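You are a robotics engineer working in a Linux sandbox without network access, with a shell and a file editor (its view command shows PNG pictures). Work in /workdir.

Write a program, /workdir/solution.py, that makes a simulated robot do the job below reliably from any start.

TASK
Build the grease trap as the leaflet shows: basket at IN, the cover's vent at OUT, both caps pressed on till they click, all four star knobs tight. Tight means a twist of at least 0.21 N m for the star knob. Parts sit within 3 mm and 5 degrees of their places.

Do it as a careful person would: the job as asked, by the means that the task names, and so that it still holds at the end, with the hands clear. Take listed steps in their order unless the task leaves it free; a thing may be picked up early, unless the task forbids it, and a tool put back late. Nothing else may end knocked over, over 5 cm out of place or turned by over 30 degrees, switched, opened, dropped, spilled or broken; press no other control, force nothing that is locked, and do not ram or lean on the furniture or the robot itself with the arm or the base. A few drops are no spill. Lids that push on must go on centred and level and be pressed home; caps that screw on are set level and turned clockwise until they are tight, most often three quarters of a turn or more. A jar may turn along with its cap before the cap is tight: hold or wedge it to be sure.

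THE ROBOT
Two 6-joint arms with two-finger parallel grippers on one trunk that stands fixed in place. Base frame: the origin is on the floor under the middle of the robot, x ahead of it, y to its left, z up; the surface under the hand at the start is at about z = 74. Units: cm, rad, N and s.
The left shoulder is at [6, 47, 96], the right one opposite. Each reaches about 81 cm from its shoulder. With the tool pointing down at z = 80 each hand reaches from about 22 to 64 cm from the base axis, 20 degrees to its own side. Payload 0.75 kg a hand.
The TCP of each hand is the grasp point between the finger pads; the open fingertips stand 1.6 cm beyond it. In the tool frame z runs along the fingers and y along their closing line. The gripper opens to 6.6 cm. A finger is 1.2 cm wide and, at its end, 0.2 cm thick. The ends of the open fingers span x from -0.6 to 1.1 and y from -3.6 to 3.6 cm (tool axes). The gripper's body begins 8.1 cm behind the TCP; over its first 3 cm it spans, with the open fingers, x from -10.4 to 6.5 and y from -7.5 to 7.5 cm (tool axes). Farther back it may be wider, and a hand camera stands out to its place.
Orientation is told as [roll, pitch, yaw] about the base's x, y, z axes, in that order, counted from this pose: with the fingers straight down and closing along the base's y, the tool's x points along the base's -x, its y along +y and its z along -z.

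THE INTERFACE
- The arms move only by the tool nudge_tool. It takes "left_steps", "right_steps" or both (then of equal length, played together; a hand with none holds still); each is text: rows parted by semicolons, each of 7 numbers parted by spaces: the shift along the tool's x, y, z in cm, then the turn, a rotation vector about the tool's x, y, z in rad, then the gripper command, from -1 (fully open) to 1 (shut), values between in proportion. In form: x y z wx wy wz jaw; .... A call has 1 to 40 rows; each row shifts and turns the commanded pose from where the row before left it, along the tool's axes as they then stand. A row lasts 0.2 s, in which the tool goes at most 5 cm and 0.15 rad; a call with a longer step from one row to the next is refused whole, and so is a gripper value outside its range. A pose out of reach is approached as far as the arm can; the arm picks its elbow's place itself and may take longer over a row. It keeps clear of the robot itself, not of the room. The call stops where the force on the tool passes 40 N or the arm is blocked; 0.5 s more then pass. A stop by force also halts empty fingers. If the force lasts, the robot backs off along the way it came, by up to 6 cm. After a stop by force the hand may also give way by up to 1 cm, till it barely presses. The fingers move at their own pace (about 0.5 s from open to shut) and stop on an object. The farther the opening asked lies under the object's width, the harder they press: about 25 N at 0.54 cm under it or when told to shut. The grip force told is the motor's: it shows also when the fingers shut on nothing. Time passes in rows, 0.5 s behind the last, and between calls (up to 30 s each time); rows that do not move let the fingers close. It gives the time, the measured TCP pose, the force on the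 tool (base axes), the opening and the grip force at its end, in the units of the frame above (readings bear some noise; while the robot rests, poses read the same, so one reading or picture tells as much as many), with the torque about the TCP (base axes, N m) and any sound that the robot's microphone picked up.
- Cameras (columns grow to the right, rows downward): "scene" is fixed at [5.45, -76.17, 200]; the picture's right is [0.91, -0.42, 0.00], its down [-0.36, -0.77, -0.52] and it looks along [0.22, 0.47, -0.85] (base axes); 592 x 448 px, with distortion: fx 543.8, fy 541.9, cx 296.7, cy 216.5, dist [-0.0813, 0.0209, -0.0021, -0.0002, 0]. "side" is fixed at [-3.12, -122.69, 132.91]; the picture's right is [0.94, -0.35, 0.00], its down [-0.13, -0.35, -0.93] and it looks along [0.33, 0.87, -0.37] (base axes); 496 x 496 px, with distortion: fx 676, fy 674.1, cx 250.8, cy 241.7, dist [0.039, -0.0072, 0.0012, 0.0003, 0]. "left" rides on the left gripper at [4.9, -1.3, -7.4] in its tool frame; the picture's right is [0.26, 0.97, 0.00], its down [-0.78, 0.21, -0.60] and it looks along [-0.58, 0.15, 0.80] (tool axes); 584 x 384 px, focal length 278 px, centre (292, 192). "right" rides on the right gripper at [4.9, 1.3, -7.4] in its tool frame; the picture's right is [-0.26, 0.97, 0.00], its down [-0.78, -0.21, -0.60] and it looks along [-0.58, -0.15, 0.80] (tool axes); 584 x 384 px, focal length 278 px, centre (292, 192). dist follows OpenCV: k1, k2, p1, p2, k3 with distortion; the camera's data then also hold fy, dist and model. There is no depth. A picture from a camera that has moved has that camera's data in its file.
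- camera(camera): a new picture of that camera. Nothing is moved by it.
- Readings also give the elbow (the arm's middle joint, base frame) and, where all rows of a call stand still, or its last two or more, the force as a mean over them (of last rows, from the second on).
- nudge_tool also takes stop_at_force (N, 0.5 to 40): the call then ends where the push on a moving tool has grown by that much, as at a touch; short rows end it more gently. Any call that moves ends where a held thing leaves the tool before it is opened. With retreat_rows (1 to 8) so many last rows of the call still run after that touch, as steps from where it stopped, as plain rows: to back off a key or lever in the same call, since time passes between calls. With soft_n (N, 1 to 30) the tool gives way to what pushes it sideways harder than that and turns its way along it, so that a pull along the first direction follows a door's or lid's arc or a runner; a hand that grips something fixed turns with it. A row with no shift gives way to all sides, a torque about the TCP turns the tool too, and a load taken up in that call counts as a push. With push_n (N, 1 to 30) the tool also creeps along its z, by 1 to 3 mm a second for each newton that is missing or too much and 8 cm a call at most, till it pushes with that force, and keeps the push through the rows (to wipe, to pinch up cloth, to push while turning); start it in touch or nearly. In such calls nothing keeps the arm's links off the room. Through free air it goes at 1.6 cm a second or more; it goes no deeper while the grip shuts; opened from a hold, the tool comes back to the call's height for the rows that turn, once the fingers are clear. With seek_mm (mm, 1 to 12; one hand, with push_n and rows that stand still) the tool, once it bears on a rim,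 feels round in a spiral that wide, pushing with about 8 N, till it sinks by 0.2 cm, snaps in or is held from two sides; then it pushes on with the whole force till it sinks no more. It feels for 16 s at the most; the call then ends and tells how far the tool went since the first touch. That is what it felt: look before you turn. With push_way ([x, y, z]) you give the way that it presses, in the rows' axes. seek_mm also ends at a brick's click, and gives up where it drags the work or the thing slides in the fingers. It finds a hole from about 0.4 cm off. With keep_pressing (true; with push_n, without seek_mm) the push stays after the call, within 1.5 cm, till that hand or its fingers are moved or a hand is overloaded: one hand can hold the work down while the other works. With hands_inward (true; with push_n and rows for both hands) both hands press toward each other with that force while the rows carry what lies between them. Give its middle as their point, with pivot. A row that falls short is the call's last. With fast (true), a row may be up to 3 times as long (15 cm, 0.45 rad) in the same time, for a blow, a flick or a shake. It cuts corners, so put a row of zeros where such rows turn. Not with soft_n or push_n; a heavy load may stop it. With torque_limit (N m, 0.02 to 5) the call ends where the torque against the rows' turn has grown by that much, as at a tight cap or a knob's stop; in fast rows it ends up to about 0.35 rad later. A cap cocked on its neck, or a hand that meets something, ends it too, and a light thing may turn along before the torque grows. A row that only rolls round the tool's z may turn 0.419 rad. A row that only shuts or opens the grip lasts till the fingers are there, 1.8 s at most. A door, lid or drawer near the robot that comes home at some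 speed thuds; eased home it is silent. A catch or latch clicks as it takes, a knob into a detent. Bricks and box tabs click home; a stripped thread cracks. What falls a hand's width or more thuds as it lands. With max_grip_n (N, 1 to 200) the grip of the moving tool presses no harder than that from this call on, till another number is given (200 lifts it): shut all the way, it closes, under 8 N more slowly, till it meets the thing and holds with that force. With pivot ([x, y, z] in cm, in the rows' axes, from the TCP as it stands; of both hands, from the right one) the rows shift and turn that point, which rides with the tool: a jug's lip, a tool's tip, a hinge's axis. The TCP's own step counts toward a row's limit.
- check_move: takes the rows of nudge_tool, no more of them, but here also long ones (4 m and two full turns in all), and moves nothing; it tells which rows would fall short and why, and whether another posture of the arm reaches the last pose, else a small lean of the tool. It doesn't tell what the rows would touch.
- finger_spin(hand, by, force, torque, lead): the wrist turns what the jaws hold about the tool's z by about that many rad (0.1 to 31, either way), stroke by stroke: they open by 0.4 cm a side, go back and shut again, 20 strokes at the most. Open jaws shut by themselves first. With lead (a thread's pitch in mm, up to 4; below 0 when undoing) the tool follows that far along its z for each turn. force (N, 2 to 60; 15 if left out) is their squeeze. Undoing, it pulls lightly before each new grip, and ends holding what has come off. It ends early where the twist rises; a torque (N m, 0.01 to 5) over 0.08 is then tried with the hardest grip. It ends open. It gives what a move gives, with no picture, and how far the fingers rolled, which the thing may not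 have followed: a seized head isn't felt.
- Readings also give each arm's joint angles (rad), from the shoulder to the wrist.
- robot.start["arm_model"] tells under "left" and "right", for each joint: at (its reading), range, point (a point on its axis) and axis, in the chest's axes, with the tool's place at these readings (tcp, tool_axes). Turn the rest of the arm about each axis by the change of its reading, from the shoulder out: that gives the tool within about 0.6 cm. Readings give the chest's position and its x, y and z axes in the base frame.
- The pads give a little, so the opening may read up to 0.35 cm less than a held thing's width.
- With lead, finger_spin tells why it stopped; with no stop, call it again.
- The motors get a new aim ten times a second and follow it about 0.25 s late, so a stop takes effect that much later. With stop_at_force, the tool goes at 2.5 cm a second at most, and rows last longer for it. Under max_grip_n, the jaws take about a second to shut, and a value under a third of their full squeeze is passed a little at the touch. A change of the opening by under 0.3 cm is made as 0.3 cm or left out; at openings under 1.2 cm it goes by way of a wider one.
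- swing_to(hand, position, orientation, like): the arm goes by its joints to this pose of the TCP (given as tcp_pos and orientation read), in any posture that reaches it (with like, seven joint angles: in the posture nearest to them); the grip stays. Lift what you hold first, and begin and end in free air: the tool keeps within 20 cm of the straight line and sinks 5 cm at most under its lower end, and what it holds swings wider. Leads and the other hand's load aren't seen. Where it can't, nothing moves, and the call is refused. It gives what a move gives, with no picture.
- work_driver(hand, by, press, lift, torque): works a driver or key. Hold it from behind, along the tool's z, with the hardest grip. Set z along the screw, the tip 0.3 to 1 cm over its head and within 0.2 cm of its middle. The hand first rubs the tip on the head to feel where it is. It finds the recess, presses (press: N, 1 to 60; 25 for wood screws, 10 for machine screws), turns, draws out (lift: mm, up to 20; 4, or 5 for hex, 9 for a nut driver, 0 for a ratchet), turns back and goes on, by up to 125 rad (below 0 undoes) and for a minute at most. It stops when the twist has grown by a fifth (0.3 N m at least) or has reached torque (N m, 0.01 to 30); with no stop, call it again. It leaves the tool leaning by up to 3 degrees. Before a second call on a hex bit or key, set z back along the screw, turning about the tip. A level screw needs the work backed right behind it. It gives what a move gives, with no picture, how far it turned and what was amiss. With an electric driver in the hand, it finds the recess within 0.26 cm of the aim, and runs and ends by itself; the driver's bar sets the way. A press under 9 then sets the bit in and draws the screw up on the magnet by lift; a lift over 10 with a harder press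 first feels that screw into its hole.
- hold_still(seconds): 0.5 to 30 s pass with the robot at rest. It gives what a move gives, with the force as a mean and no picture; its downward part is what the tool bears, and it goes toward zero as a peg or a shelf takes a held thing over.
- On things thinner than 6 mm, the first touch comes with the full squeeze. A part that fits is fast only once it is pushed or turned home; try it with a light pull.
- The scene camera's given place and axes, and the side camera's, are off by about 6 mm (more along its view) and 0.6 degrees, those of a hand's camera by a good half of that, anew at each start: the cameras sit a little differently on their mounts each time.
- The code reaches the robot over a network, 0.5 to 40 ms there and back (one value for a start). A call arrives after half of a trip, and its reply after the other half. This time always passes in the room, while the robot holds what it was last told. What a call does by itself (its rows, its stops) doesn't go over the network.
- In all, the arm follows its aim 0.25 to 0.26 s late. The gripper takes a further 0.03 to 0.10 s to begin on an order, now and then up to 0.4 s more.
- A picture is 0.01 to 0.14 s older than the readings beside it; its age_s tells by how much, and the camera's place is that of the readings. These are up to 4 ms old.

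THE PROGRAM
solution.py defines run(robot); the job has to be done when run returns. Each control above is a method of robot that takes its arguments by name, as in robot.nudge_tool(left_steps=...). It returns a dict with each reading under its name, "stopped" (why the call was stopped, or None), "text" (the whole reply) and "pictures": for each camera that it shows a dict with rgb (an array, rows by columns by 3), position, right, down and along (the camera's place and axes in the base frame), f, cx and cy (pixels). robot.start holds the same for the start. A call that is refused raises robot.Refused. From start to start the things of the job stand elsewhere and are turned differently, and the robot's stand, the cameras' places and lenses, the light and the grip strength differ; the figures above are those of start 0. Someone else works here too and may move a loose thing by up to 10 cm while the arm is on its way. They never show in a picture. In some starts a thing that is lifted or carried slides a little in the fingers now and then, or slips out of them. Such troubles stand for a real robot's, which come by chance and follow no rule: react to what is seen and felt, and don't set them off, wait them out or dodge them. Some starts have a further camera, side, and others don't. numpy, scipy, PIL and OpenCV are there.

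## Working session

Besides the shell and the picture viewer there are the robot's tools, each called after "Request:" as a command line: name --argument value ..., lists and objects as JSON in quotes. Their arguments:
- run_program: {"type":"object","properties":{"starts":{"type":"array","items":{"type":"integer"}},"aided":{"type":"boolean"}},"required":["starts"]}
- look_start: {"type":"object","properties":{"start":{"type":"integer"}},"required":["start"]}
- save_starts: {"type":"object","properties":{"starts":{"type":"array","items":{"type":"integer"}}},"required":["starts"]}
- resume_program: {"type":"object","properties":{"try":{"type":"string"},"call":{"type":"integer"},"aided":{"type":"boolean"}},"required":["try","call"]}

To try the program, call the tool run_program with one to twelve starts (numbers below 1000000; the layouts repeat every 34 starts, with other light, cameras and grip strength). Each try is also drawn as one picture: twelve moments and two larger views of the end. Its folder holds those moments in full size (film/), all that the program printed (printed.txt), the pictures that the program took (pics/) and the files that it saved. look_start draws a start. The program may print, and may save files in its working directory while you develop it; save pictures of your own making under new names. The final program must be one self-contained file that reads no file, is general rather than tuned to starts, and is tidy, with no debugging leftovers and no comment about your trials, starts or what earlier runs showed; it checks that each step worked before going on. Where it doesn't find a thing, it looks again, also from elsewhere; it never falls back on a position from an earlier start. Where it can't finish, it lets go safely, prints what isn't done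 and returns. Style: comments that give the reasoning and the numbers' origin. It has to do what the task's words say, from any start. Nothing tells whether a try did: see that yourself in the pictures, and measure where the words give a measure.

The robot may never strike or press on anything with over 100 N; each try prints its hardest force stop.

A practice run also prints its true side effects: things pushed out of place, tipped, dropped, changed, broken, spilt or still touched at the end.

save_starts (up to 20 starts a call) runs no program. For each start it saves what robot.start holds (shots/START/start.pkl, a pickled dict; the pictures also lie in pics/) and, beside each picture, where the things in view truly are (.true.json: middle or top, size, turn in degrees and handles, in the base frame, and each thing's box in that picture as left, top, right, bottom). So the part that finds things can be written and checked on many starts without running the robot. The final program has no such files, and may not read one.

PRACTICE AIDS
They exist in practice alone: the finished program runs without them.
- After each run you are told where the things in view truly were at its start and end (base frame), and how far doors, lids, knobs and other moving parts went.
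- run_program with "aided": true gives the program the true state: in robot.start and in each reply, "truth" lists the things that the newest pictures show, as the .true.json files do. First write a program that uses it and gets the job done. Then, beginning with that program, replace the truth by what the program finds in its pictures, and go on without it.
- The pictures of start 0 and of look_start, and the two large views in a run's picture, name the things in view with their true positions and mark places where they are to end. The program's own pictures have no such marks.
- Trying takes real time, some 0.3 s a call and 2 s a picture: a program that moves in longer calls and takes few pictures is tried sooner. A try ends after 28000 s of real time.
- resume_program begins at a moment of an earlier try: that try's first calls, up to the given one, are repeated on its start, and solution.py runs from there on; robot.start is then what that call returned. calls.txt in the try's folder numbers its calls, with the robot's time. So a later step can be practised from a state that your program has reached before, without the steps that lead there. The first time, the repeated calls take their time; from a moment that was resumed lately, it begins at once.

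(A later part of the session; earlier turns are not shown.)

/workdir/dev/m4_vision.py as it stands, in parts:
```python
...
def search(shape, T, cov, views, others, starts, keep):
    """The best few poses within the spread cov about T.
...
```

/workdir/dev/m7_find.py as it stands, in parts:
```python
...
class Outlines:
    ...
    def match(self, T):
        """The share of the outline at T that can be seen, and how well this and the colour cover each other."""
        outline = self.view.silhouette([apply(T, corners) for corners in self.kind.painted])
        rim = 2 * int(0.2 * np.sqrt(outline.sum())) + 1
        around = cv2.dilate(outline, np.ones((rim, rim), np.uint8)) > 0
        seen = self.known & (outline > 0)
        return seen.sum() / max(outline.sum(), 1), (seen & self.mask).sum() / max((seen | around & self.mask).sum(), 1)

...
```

```bash
cd /workdir; cat > tmp/sm.py <<'E'
"""Short summary of runs: sm.py prefix"""
import sys,glob,re
for d in sorted(glob.glob(f'/workdir/runs/{sys.argv[1]}*')):
    try: L=open(d+'/out.txt').read().split('\n')
    except FileNotFoundError: continue
    print('#####',d.split('/')[-1]); step=None; n=''
    for l in L:
        m=re.match(r'(\d+) (.*)',l)
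        if m: n,t=m.groups()
        else: t=l
        if not l.strip(): continue
        if t.startswith('=== WORK'): step=t.split()[2]
        if not m and not l.startswith('  ') or re.search(r'STOP(?!.*(torque grew|it sank))|SOUND(?!.*snap)|enter False|NOT INSIDE|confirm False|PRESS|set_down|NO WATCH|DONE|rec .* False| -> \(',t) or re.search(r'strokes \w+ lean -?[1-9]',t):
            print(f'[{step}] {n}',t.strip()[:int(sys.argv[2]) if len(sys.argv)>2 else 110])
E
python tmp/sm.py 029
```

```text
##### 029_start0
[0] 50 station (42.3,-2.4,-127) -> (33.0,-3.5,90)
[5] 293 STOP nudge_tool stopped in row 6 (right hand): the force on the tool changed by as much as was asked; the comm
[5] 294 STOP nudge_tool stopped in row 8 (right hand): the force on the tool passed its limit at 46 N (the readings ar
[5] 295 inlet pipe: the inlet pipe sticks 4.0 cm over its seat
[5] 301 inlet pipe: the inlet pipe is not seen in the fingers
[5] 304 set_down (35.70 -26.17 76.04 y-90.2 t0.2)
[5] 304 inlet pipe: the inlet pipe is not seen in the fingers
[5] 312 inlet pipe: the inlet pipe is not seen in the fingers
[5] 315 set_down (35.70 -26.17 76.04 y-90.2 t0.2)
[5] 315 inlet pipe: the inlet pipe is not seen in the fingers
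[5] 323 inlet pipe: the inlet pipe is not seen in the fingers
[5] 326 set_down (35.70 -26.17 76.04 y-90.2 t0.2)
[5] 326 inlet pipe: the inlet pipe is not seen in the fingers
[5] 328 m1_geom.Setback: 7 tries were in vain
##### 029_start1
[0] 50 station (49.8,-3.8,-2) -> (45.0,-2.0,-30)
[1] 131 NOT INSIDE
[6] 276 station (44.9,-1.8,-32) -> (40.5,1.0,-90)
[6] 309 set_down (59.72 -42.40 76.38 y-162.3 t58.0)
[9] 432 enter False height 0.91 (0.43 0.11 0.91 y-4.0 t0.7) [-2.9  4.1  7.7]
[9] 440 enter False height 0.89 (0.34 0.22 0.89 y-4.6 t1.3) [-3.1  4.2  6.2]
[9] 449 enter False height 0.92 (0.33 0.25 0.92 y-4.4 t0.7) [-2.8  4.2  7.1]
[9] 456 enter False height 0.89 (0.50 0.10 0.90 y-4.9 t1.1) [-3.9  5.5  6.9]
[9] 456 star knob: the star knob does not go in
[9] 476 enter False height 0.98 (0.24 0.15 0.98 y115.5 t1.0) [ 2.7 -4.5  3.9]
[9] 485 enter False height 1.00 (0.20 0.19 1.00 y116.0 t1.1) [ 3.1 -6.1  3.5]
[9] 494 enter False height 1.01 (0.15 0.19 1.01 y115.2 t0.9) [ 2.4 -3.3  4.4]
[9] 503 enter False height 0.97 (0.06 0.11 0.97 y115.6 t0.9) [ 2.1 -2.3  3. ]
[9] 503 star knob: the star knob does not go in
[9] 506 set_down (47.31 41.38 74.95 y-1.6 t0.1)
[9] 538 enter False height 0.91 (0.36 0.14 0.91 y55.6 t0.9) [ 1.3 -2.1 13.1]
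[9] 547 enter False height 0.94 (0.24 0.08 0.94 y56.0 t0.8) [-1.4  2.1 11. ]
[9] 556 enter False height 0.95 (0.31 0.03 0.95 y55.6 t0.8) [ 0.6 -1.  13.9]
[9] 564 enter False height 0.98 (0.34 0.11 0.98 y55.6 t1.1) [ 0.   0.1 12. ]
[9] 564 star knob: the star knob does not go in
[9] 583 enter False height 0.97 (0.27 0.09 0.97 y175.8 t1.0) [ 2.7 -3.7  2.9]
[9] 590 enter False height 1.00 (0.24 0.08 1.00 y175.5 t0.9) [ 2.2 -3.1  5.8]
[9] 596 enter False height 0.95 (0.23 0.05 0.95 y175.4 t1.3) [ 1.9 -2.8  5. ]
[9] 604 enter False height 1.03 (0.32 0.15 1.03 y175.4 t1.2) [ 2.1 -4.3  4.3]
[9] 604 star knob: the star knob does not go in
[9] 607 set_down (47.53 41.41 74.92 y58.0 t0.1)
[10] 731 enter False height 1.03 (0.36 0.18 1.03 y85.2 t1.2) [ 0.7 -1.8  5. ]
[11] 813 star knob: no grasp reaches the star knob and its place
[11] 817 star knob: no grasp reaches the star knob and its place
[11] 821 star knob: no grasp reaches the star knob and its place
[11] 825 star knob: no grasp reaches the star knob and its place
[11] 829 star knob: no grasp reaches the star knob and its place
[11] 833 star knob: no grasp reaches the star knob and its place
[11] 837 star knob: no grasp reaches the star knob and its place
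[11] 837 m1_geom.Setback: 7 tries were in vain
##### 029_start12
[0] 50 station (54.9,-8.1,-92) -> (49.5,-6.5,-40)
[7] 309 station (49.5,-6.8,-40) -> (43.5,-6.5,90)
[8] 378 station (44.3,-6.6,88) -> (51.0,-5.0,-30)
[9] 454 enter False height 0.95 (0.14 -0.18 0.95 y-34.3 t1.1) [  4.5 -10.2   1.2]
[9] 462 enter False height 0.90 (0.06 -0.10 0.90 y-34.2 t0.7) [ 1.  -3.1  0. ]
[11] 667 station (51.8,-5.1,-32) -> (48.0,-6.5,120)
[11] 758 strokes left lean -15 range 105
[11] 861 star knob: the fingers missed the knob
[11] 870 strokes left lean -25 range 105
[11] 981 star knob: the fingers missed the knob
[11] 990 strokes left lean -30 range 105
[11] 1050 STOP nudge_tool stopped in row 7 (left hand): the held thing left the tool; the commanded pose is now the meas
[11] 1054 star knob: the tank is no longer where it was
[11] 1064 star knob: neither hand can turn the knob there
[11] 1068 star knob: neither hand can turn the knob there
[11] 1072 star knob: neither hand can turn the knob there
[11] 1076 star knob: neither hand can turn the knob there
[11] 1076 m1_geom.Setback: 7 tries were in vain
##### 029_start16
[0] 50 station (45.2,5.2,-86) -> (39.0,2.5,-10)
[2] 166 enter False height 12.41 (0.65 0.42 12.42 y0.0 t1.9) [ 0.8 -1.1 13. ]
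[3] 212 NOT INSIDE
[4] 258 enter False height 12.23 (0.00 0.62 12.23 y-0.4 t2.0) [2.7 3.6 9.8]
[6] 336 outlet tee: the outlet tee sticks 3.5 cm over its seat
[6] 344 outlet tee: as it is held, the outlet tee does not reach its place
[6] 346 set_down (29.28 -34.77 75.57 y92.1 t57.4)
[6] 349 outlet tee: no free way for the right arm
[9] 476 enter False height 0.87 (-0.01 -0.07 0.87 y55.7 t0.6) [-5.2 10.2  1.5]
[9] 485 enter False height 0.95 (0.01 -0.14 0.95 y55.7 t0.8) [-3.5  3.8  0.7]
[9] 494 enter False height 0.88 (-0.06 -0.21 0.88 y55.4 t0.6) [-2.6  4.7  2.5]
[9] 503 enter False height 0.86 (-0.03 -0.30 0.86 y55.5 t0.7) [-5.   9.3  2.2]
[9] 503 star knob: the star knob does not go in
[9] 524 enter False height 0.91 (0.09 -0.20 0.91 y55.7 t0.8) [-3.1  3.8  3.2]
[9] 532 enter False height 0.86 (0.18 -0.28 0.86 y55.3 t1.4) [ 2.4 -5.7  5.3]
[9] 538 enter False height 0.86 (0.02 -0.26 0.86 y56.1 t0.7) [ 2.4 -4.8  7.6]
[9] 545 enter False height 0.88 (-0.08 -0.27 0.88 y55.7 t0.8) [-3.7  6.4  2.3]
[9] 545 star knob: the star knob does not go in
[9] 548 set_down (29.73 44.27 74.75 y22.1 t0.1)
[9] 572 star knob: the star knob is not seen in the fingers
[9] 583 star knob: the star knob is not seen in the fingers
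[9] 586 set_down (29.86 43.83 74.78 y22.5 t0.1)
[9] 586 star knob: the star knob is not seen in the fingers
[9] 594 star knob: the star knob is not seen in the fingers
[9] 597 set_down (29.86 43.83 74.78 y22.5 t0.1)
[9] 597 star knob: the star knob is not seen in the fingers
[9] 599 m1_geom.Setback: 7 tries were in vain
```

```bash
cd /workdir; export OMP_NUM_THREADS=1 OPENBLAS_NUM_THREADS=1; rm -rf tmp/dev_bak1; cp -r dev tmp/dev_bak1; awk '/=== WORK 5/{f=1} f' runs/029_start0/out.txt | head -18 | cut -c1-165; echo; awk '/=== WORK 6/{f=1} f' runs/029_start16/out.txt | head -48 | grep -v CK | cut -c1-150
```

```text
270 === WORK 5 inlet pipe
270 CK step5 533s cpu58
270  station (33.2,-3.3,90) -> None
275  rec inlet pipe True (35.71 -26.18 76.10 y-90.2 t0.1) E[-0.29 -0.27  0.1 ] Y-90 T0
275  take right inlet pipe 21
279   took 1.01 lean 0 E[-0.3  -0.28  0.04] Y-90 T0
280  insert right lean 0
280 CK insert5 553s cpu59
281   held 0.73 n174 (-23.07 -2.50 7.28 y-180.0 t0.5) hold [0.04 0.05 6.18] E[-0.24 -0.28  0.02] Y-90 T1 | tank E[-0.18 -0.25  0.14] Y90 T0
287   held 0.40 n458 (-12.89 -0.45 14.55 y-179.2 t1.1) hold [-0.41 -0.03  6.4 ] E[ 0.25 -0.35 -0.14] Y-90 T1 | tank E[-0.14 -0.19  0.01] Y90 T0
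290   held 0.41 n459 (-12.82 0.03 13.26 y179.6 t1.0) hold [-0.38 -0.01  6.44] E[ 0.18 -0.31 -0.24] Y-91 T1 | tank E[-0.12 -0.18 -0.02] Y90 T0
291   before (0.05 -0.01 7.06 y180.0 t0.1)
292   enter True height 5.62 (-0.02 -0.08 5.62 y180.0 t0.2) [ 1.2  0.9 11.1]
293    STOP nudge_tool stopped in row 6 (right hand): the force on the tool changed by as much as was asked; the commanded pose now lies on the row's line, as far al
294    STOP nudge_tool stopped in row 8 (right hand): the force on the tool passed its limit at 46 N (the readings are from after the stop); the commanded pose is no
294   prepush [-0.1 -0.7  1.4]
295   push 10 {} False stops so far: 1, the hardest at 46 N
inlet pipe: the inlet pipe sticks 4.0 cm over its seat

306 === WORK 6 outlet tee
306  station (38.7,2.8,-8) -> None
310  rec outlet tee True (29.27 -34.76 75.61 y92.0 t57.5) E[-0.02  0.28  0.05] Y92 T58
310  take right outlet tee 371
315   took 1.0 lean 46 E[-0.01  0.26  0.01] Y92 T58
316  insert right lean 45
317   held 0.84 n160 (-3.94 -38.65 3.93 y99.9 t57.5) hold [-2.71  0.03  5.82] E[ 0.03  0.26 -0.01] Y92 T57 | tank E[ 0.48  0.1  -0.01] Y-8 T0
325   held 0.71 n496 (12.68 -0.11 18.08 y-0.2 t1.7) hold [-2.75  0.04  5.78] E[ 0.43  0.18 -0.04] Y-8 T2 | tank E[0.46 0.22 0.08] Y-8 T0
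328   held 0.72 n501 (12.97 0.26 13.57 y0.4 t0.2) hold [-2.72  0.05  5.78] E[0.45 0.15 0.06] Y-8 T0 | tank E[0.48 0.22 0.09] Y-8 T0
332   before (-0.34 -0.25 6.80 y0.2 t0.8)
333   enter True height 5.71 (0.02 0.15 5.71 y-0.2 t0.4) [3.  2.7 3.2]
335   prepush [-0.7 -4.7 20.2]
336   push 10 {} False 
outlet tee: the outlet tee sticks 3.5 cm over its seat
336  RECOVER False
343  rec tank True (39.16 3.32 74.27 y-6.5 t0.4) E[0.41 0.14 0.17] Y-6 T0
343 === WORK 6 outlet tee
343  insert right lean 45
344   held 0.30 n185 (-7.65 -38.95 5.41 y101.3 t50.5) hold [-0.54 -0.06  6.03] E[0.84 0.57 0.37] Y92 T46 | tank E[0.41 0.14 0.17] Y-6 T0
outlet tee: as it is held, the outlet tee does not reach its place
344  RECOVER True
346  set_down (29.28 -34.77 75.57 y92.1 t57.4)
348   held 0.51 n189 (-5.90 -39.63 3.64 y97.4 t51.6) hold [0.15 0.02 6.46] E[0.26 0.29 0.04] Y90 T49 | tank E[0.41 0.14 0.17] Y-6 T0
349   release (-5.49 -38.58 1.15 y98.4 t57.9) [-1.7 -1.1  9.5] 1.0
outlet tee: no free way for the right arm
352  RECOVER False
359  rec tank True (39.21 3.31 74.23 y-6.5 t0.3) E[0.44 0.11 0.13] Y-6 T0
359 === WORK 6 outlet tee
363  rec outlet tee True (29.11 -34.44 75.61 y88.2 t57.6) E[-0.02  0.43  0.05] Y88 T58
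363  station (39.2,3.3,-6) -> None
363  take right outlet tee 371
368   took 1.0 lean 46 E[0.02 0.29 0.01] Y88 T58
369  insert right lean 45
370   held 0.83 n153 (-5.74 -38.90 3.77 y94.1 t57.4) hold [-2.86  0.06  5.82] E[-0.    0.26 -0.04] Y88 T57 | tank E[0.44 0.11 0.13] Y-6 T0
378   held 0.69 n544 (12.53 0.14 18.25 y0.5 t1.6) hold [-2.89  0.14  5.75] E[ 0.52  0.12 -0.02] Y-6 T1 | tank E[0.52 0.18 0.13] Y-6 T0
381   held 0.64 n578 (13.00 -0.03 13.45 y0.1 t0.4) hold [-2.85  0.12  5.7 ] E[0.57 0.12 0.07] Y-6 T0 | tank E[0.49 0.2  0.12] Y-6 T0
385   before (-0.05 -0.03 6.98 y-0.2 t0.4)
386   enter True height 5.57 (0.14 -0.05 5.57 y-0.6 t0.3) [1.1 1.1 2.7]
388   release (12.96 0.07 6.19 y0.0 t0.5) [-1.6 -4.1  5.8] 1.0
392   confirm True 0.69 n567 (12.79 0.03 6.22 y-0.2 t0.0) E[0.58 0.07 0.05] Y-6 T0 | tank (39.33 3.51 74.23 y-6.0 t0.1) E[0.52 0.2  0.13] Y-6 T0
392 === WORK 7 rodding cap
```

```bash
cd /workdir; export OMP_NUM_THREADS=1 OPENBLAS_NUM_THREADS=1; python dev/rp.py 029_start0 2 3 281:150,30,450,300 290:150,30,450,300 301:150,30,450,300 | cut -c1-100; cp tmp/a.png tmp/b1.png; python dev/rp.py 029_start16 2 3 328:150,30,450,300 344:150,30,450,300 | cut -c1-100; python -c "
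import cv2,numpy as np
a=cv2.imread('tmp/b1.png'); b=cv2.imread('tmp/a.png'); cv2.imwrite('tmp/a.png',np.vstack([a,b]))"
```

```text
281 0 fit_held inlet pipe 1 ('(35.55 -26.44 81.42 y-90.4 t0.7)', np.float64(0.73), 174)
290 0 register tank18 2 ('(33.26 -3.28 74.08 y89.3 t0.2)', np.float64(0.46), 832)
290 1 register tank18 1 ('(33.18 -3.27 74.20 y89.5 t0.2)', np.float64(0.53), 479)
290 2 register tank18 1 ('(33.34 -3.27 74.02 y89.4 t0.1)', np.float64(0.44), 340)
290 3 fit_held inlet pipe 2 ('(33.13 -16.09 87.36 y-91.1 t1.0)', np.float64(0.41), 459)
290 4 fit_held inlet pipe 2 ('(33.12 -16.09 87.36 y-91.1 t1.1)', np.float64(0.41), 459)
301 0 recognise tank18 2 ('(32.97 -3.07 74.25 y88.7 t0.1)', np.float64(0.56), 1400)
301 1 <genexpr> tank18 2 ('(32.96 -3.07 74.25 y88.7 t0.1)', np.float64(0.56), 1400)
301 2 <genexpr> tank18 2 ('(32.96 -3.08 74.25 y88.7 t0.1)', np.float64(0.56), 1400)
328 0 register tank19 2 ('(38.77 2.91 74.19 y-8.4 t0.1)', np.float64(0.56), 845)
328 1 register tank19 1 ('(38.74 2.90 74.21 y-8.3 t0.2)', np.float64(0.51), 366)
328 2 register tank19 1 ('(38.77 2.92 74.18 y-8.4 t0.1)', np.float64(0.6), 478)
328 3 fit_held outlet tee 2 ('(51.66 1.30 87.76 y-8.0 t0.2)', np.float64(0.72), 501)
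344 0 fit_held outlet tee 1 ('(29.04 -34.25 79.72 y90.9 t56.3)', np.float64(0.18), 159)
344 1 fit_held outlet tee 1 ('(27.20 -34.50 79.83 y95.2 t50.5)', np.float64(0.3), 185)
```

View /workdir/tmp/a.png

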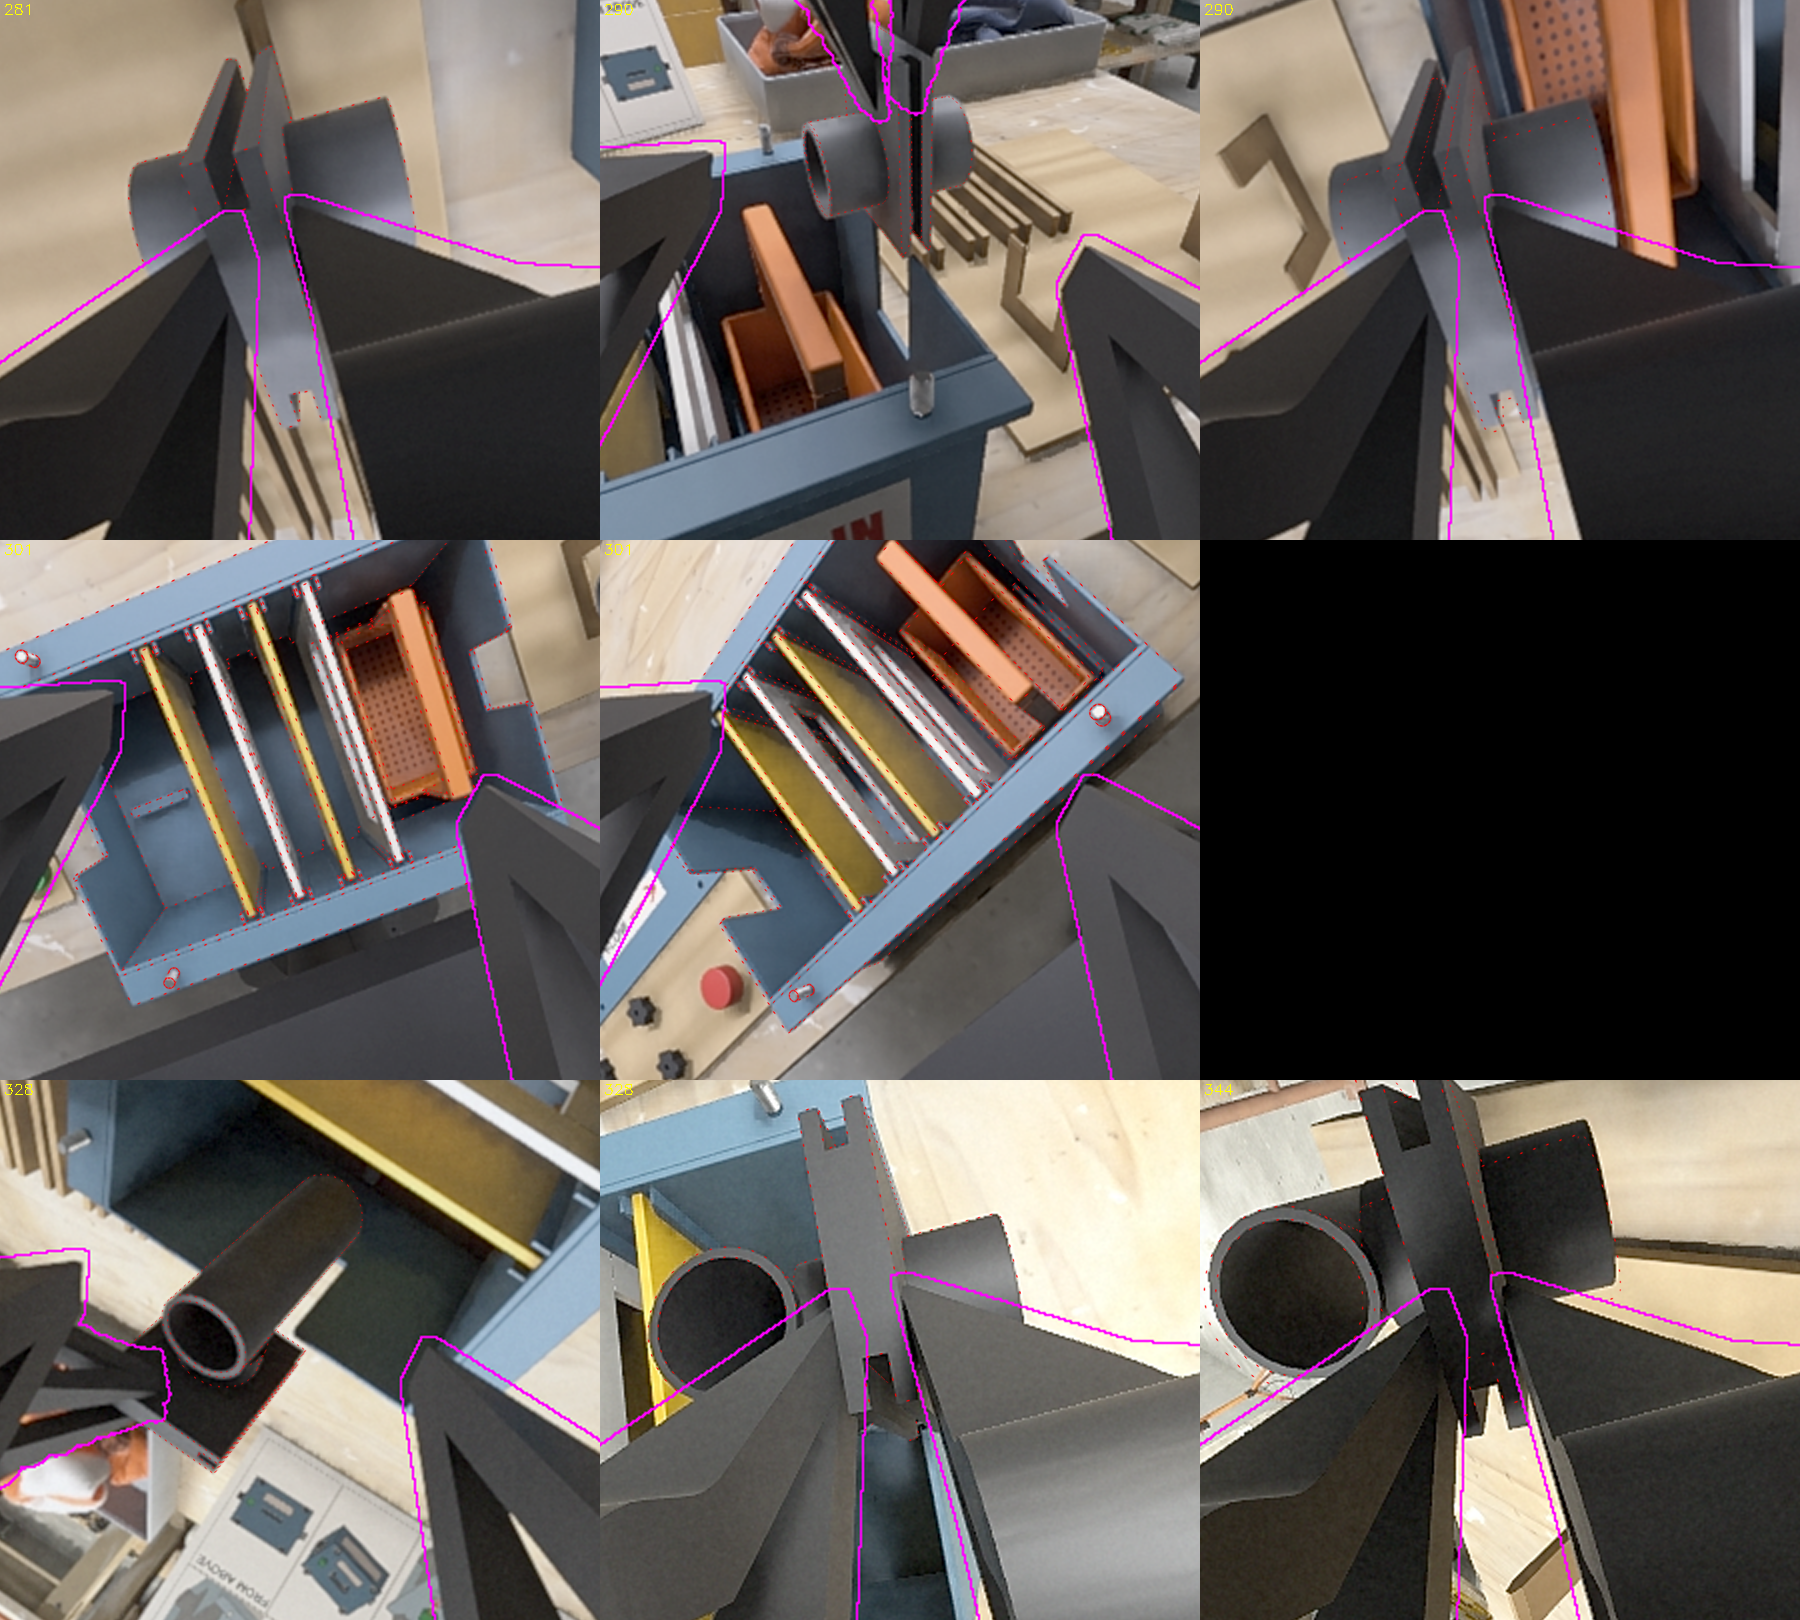

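```bash
cd /workdir; python - <<'E'
import re,glob
for d in ('029_start1','029_start12','029_start16'):
    step=0; out=[]
    for l in open(f'runs/{d}/out.txt'):
        if '=== WORK' in l: step=int(l.split()[3])
        if 9<=step<=12:
            if ' insert ' in l: print(d,step,l.split()[2:5])
            if ' held ' in l:
                E=[[float(x) for x in m.split()] for m in re.findall(r'E\[(.*?)\]',l)]; rel=[round(a-b,2) for a,b in zip(*E)] if len(E)==2 else None; sh=l.split()[2]
            if ' before ' in l: b=l.split('before')[1].strip()
            if ' enter ' in l: print('   ',l.split()[0],sh,'relerr',rel,b,'->',l.split()[2][0],re.search(r'\(.*?\)',l)[0])
E
```

```text
029_start1 9 ['left', 'lean', '0']
    432 0.52 relerr [-0.02, 0.05, 0.01] (0.07 -0.12 1.33 y30.1 t0.2) -> F (0.43 0.11 0.91 y-4.0 t0.7)
    440 0.54 relerr [-0.04, 0.09, -0.11] (-0.01 0.03 1.46 y30.0 t0.0) -> F (0.34 0.22 0.89 y-4.6 t1.3)
    449 0.51 relerr [0.06, 0.08, -0.07] (-0.08 0.04 1.38 y29.9 t0.4) -> F (0.33 0.25 0.92 y-4.4 t0.7)
    456 0.51 relerr [0.04, 0.12, -0.06] (-0.03 -0.06 1.38 y30.2 t0.2) -> F (0.50 0.10 0.90 y-4.9 t1.1)
029_start1 9 ['left', 'lean', '0']
    476 0.48 relerr [0.0, 0.02, 0.07] (0.00 0.05 1.43 y149.6 t0.0) -> F (0.24 0.15 0.98 y115.5 t1.0)
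    485 0.46 relerr [-0.01, 0.03, 0.09] (-0.05 0.06 1.46 y149.9 t0.2) -> F (0.20 0.19 1.00 y116.0 t1.1)
    494 0.46 relerr [-0.06, -0.01, 0.09] (-0.01 0.04 1.35 y150.1 t0.1) -> F (0.15 0.19 1.01 y115.2 t0.9)
    503 0.46 relerr [-0.08, 0.02, 0.12] (0.01 0.11 1.39 y149.9 t0.2) -> F (0.06 0.11 0.97 y115.6 t0.9)
029_start1 9 ['left', 'lean', '1']
    538 0.50 relerr [0.01, 0.06, 0.02] (-0.01 0.08 1.39 y90.0 t0.1) -> F (0.36 0.14 0.91 y55.6 t0.9)
    547 0.51 relerr [-0.03, 0.08, 0.01] (0.01 -0.04 1.40 y90.2 t0.1) -> F (0.24 0.08 0.94 y56.0 t0.8)
    556 0.52 relerr [-0.05, 0.08, -0.01] (0.09 -0.02 1.57 y89.9 t0.2) -> F (0.31 0.03 0.95 y55.6 t0.8)
    564 0.49 relerr [-0.09, 0.07, 0.04] (0.03 -0.01 1.45 y90.0 t0.2) -> F (0.34 0.11 0.98 y55.6 t1.1)
029_start1 9 ['left', 'lean', '1']
    583 0.46 relerr [0.02, 0.0, 0.08] (0.01 0.04 1.44 y-150.1 t0.2) -> F (0.27 0.09 0.97 y175.8 t1.0)
    590 0.46 relerr [0.03, 0.04, 0.1] (-0.01 -0.00 1.37 y-150.2 t0.2) -> F (0.24 0.08 1.00 y175.5 t0.9)
    596 0.47 relerr [0.06, 0.07, 0.07] (-0.01 0.03 1.37 y-150.0 t0.4) -> F (0.23 0.05 0.95 y175.4 t1.3)
    604 0.46 relerr [0.07, 0.08, 0.07] (-0.02 0.04 1.37 y-150.0 t0.0) -> F (0.32 0.15 1.03 y175.4 t1.2)
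029_start1 9 ['left', 'lean', '0']
    640 0.52 relerr [-0.02, 0.04, 0.03] (-0.18 -0.17 1.30 y90.2 t0.6) -> T (-0.08 -0.01 0.58 y56.1 t0.4)
029_start1 10 ['left', 'lean', '8']
    731 0.52 relerr [0.02, -0.09, 0.12] (0.01 -0.04 1.60 y119.9 t0.1) -> F (0.36 0.18 1.03 y85.2 t1.2)
    740 0.49 relerr [0.02, -0.11, 0.03] (-0.00 0.02 1.34 y120.3 t0.1) -> T (0.09 0.10 0.69 y86.1 t0.6)
029_start12 9 ['left', 'lean', '30']
    454 0.58 relerr [-0.01, -0.05, -0.17] (0.10 -0.03 1.47 y-0.0 t0.2) -> F (0.14 -0.18 0.95 y-34.3 t1.1)
    462 0.56 relerr [-0.03, 0.02, -0.15] (-0.04 0.04 1.44 y-0.1 t0.0) -> F (0.06 -0.10 0.90 y-34.2 t0.7)
    469 0.56 relerr [-0.09, 0.02, -0.08] (-0.03 0.01 1.47 y0.1 t0.2) -> T (0.05 0.02 0.59 y-34.4 t0.3)
029_start12 10 ['left', 'lean', '7']
    569 0.55 relerr [0.05, -0.03, -0.09] (0.05 0.15 1.35 y-0.5 t0.4) -> T (0.10 0.03 0.58 y-34.5 t0.2)
029_start12 11 ['left', 'lean', '23']
    754 0.54 relerr [-0.02, -0.01, -0.04] (-0.02 -0.02 1.43 y29.9 t0.1) -> T (-0.02 0.05 0.62 y-4.0 t0.4)
029_start16 9 ['left', 'lean', '8']
    476 0.52 relerr [-0.05, 0.05, -0.09] (0.05 0.03 1.51 y89.9 t0.2) -> F (-0.01 -0.07 0.87 y55.7 t0.6)
    485 0.53 relerr [0.01, 0.07, -0.02] (0.01 -0.04 1.57 y90.1 t0.2) -> F (0.01 -0.14 0.95 y55.7 t0.8)
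    494 0.53 relerr [0.01, 0.05, -0.07] (-0.08 0.09 1.27 y89.8 t0.2) -> F (-0.06 -0.21 0.88 y55.4 t0.6)
    503 0.56 relerr [-0.02, 0.01, -0.04] (-0.02 0.03 1.45 y90.0 t0.1) -> F (-0.03 -0.30 0.86 y55.5 t0.7)
029_start16 9 ['left', 'lean', '6']
    524 0.55 relerr [-0.03, 0.02, -0.07] (0.10 0.02 1.50 y90.1 t0.1) -> F (0.09 -0.20 0.91 y55.7 t0.8)
    532 0.56 relerr [-0.06, 0.12, -0.09] (0.06 -0.05 1.38 y89.7 t0.4) -> F (0.18 -0.28 0.86 y55.3 t1.4)
    538 0.52 relerr [0.02, 0.11, -0.09] (-0.02 -0.02 1.42 y90.4 t0.1) -> F (0.02 -0.26 0.86 y56.1 t0.7)
    545 0.53 relerr [-0.01, 0.07, -0.06] (-0.04 -0.03 1.34 y89.9 t0.1) -> F (-0.08 -0.27 0.88 y55.7 t0.8)
029_start16 9 ['left', 'lean', '7']
029_start16 9 ['left', 'lean', '7']
029_start16 9 ['left', 'lean', '7']
```

```bash
cd /workdir; ls; ls dev tmp | head -100; wc -l dev/*.py
```

```text
dev
pics
runs
shots
solution.py
start0
tmp
dev:
__pycache__
base.py
dbg.py
drv.py
head.txt
lab.py
m1_geom.py
m2_shape.py
m3_parts.py
m4_vision.py
m5_arm.py
m6_calib.py
m7_find.py
m8_world.py
m9_plan.py
ma_station.py
mb_handle.py
mc_insert.py
md_knob.py
me_main.py
offline.py
parfit.py
parts0.py
replay.py
rp.py
show.py

tmp:
T.pkl
a.png
b.png
b1.png
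b2.png
b3.png
build.py
cal.pkl
col.pkl
crop.py
dev_bak0
dev_bak1
ed.py
lg.py
m0.png
m1.png
m2.png
m2_like.py
m3.png
mk.py
mont.py
mt.py
o1.txt
o2.txt
ov.py
plot.py
sm.py
stations.pkl
t1.py
t10.py
t11.py
t12.py
t13.py
t14.py
t15.py
t16.py
t17.py
t2.py
t20.py
t21.py
t22.py
t23.py
t3.py
t4.py
t5.py
t6.py
t7.py
t8.py
t9.py
tab.py
tab2.py
tab3.py
tankP.pkl
tankP2.pkl
tankT.pkl
    96 dev/base.py
    90 dev/dbg.py
    64 dev/drv.py
    20 dev/lab.py
    98 dev/m1_geom.py
   123 dev/m2_shape.py
   115 dev/m3_parts.py
   209 dev/m4_vision.py
   267 dev/m5_arm.py
    78 dev/m6_calib.py
   174 dev/m7_find.py
   270 dev/m8_world.py
   210 dev/m9_plan.py
   139 dev/ma_station.py
   122 dev/mb_handle.py
   215 dev/mc_insert.py
   103 dev/md_knob.py
    99 dev/me_main.py
    26 dev/offline.py
    42 dev/parfit.py
   159 dev/parts0.py
    16 dev/replay.py
    35 dev/rp.py
    24 dev/show.py
  2794 total
```

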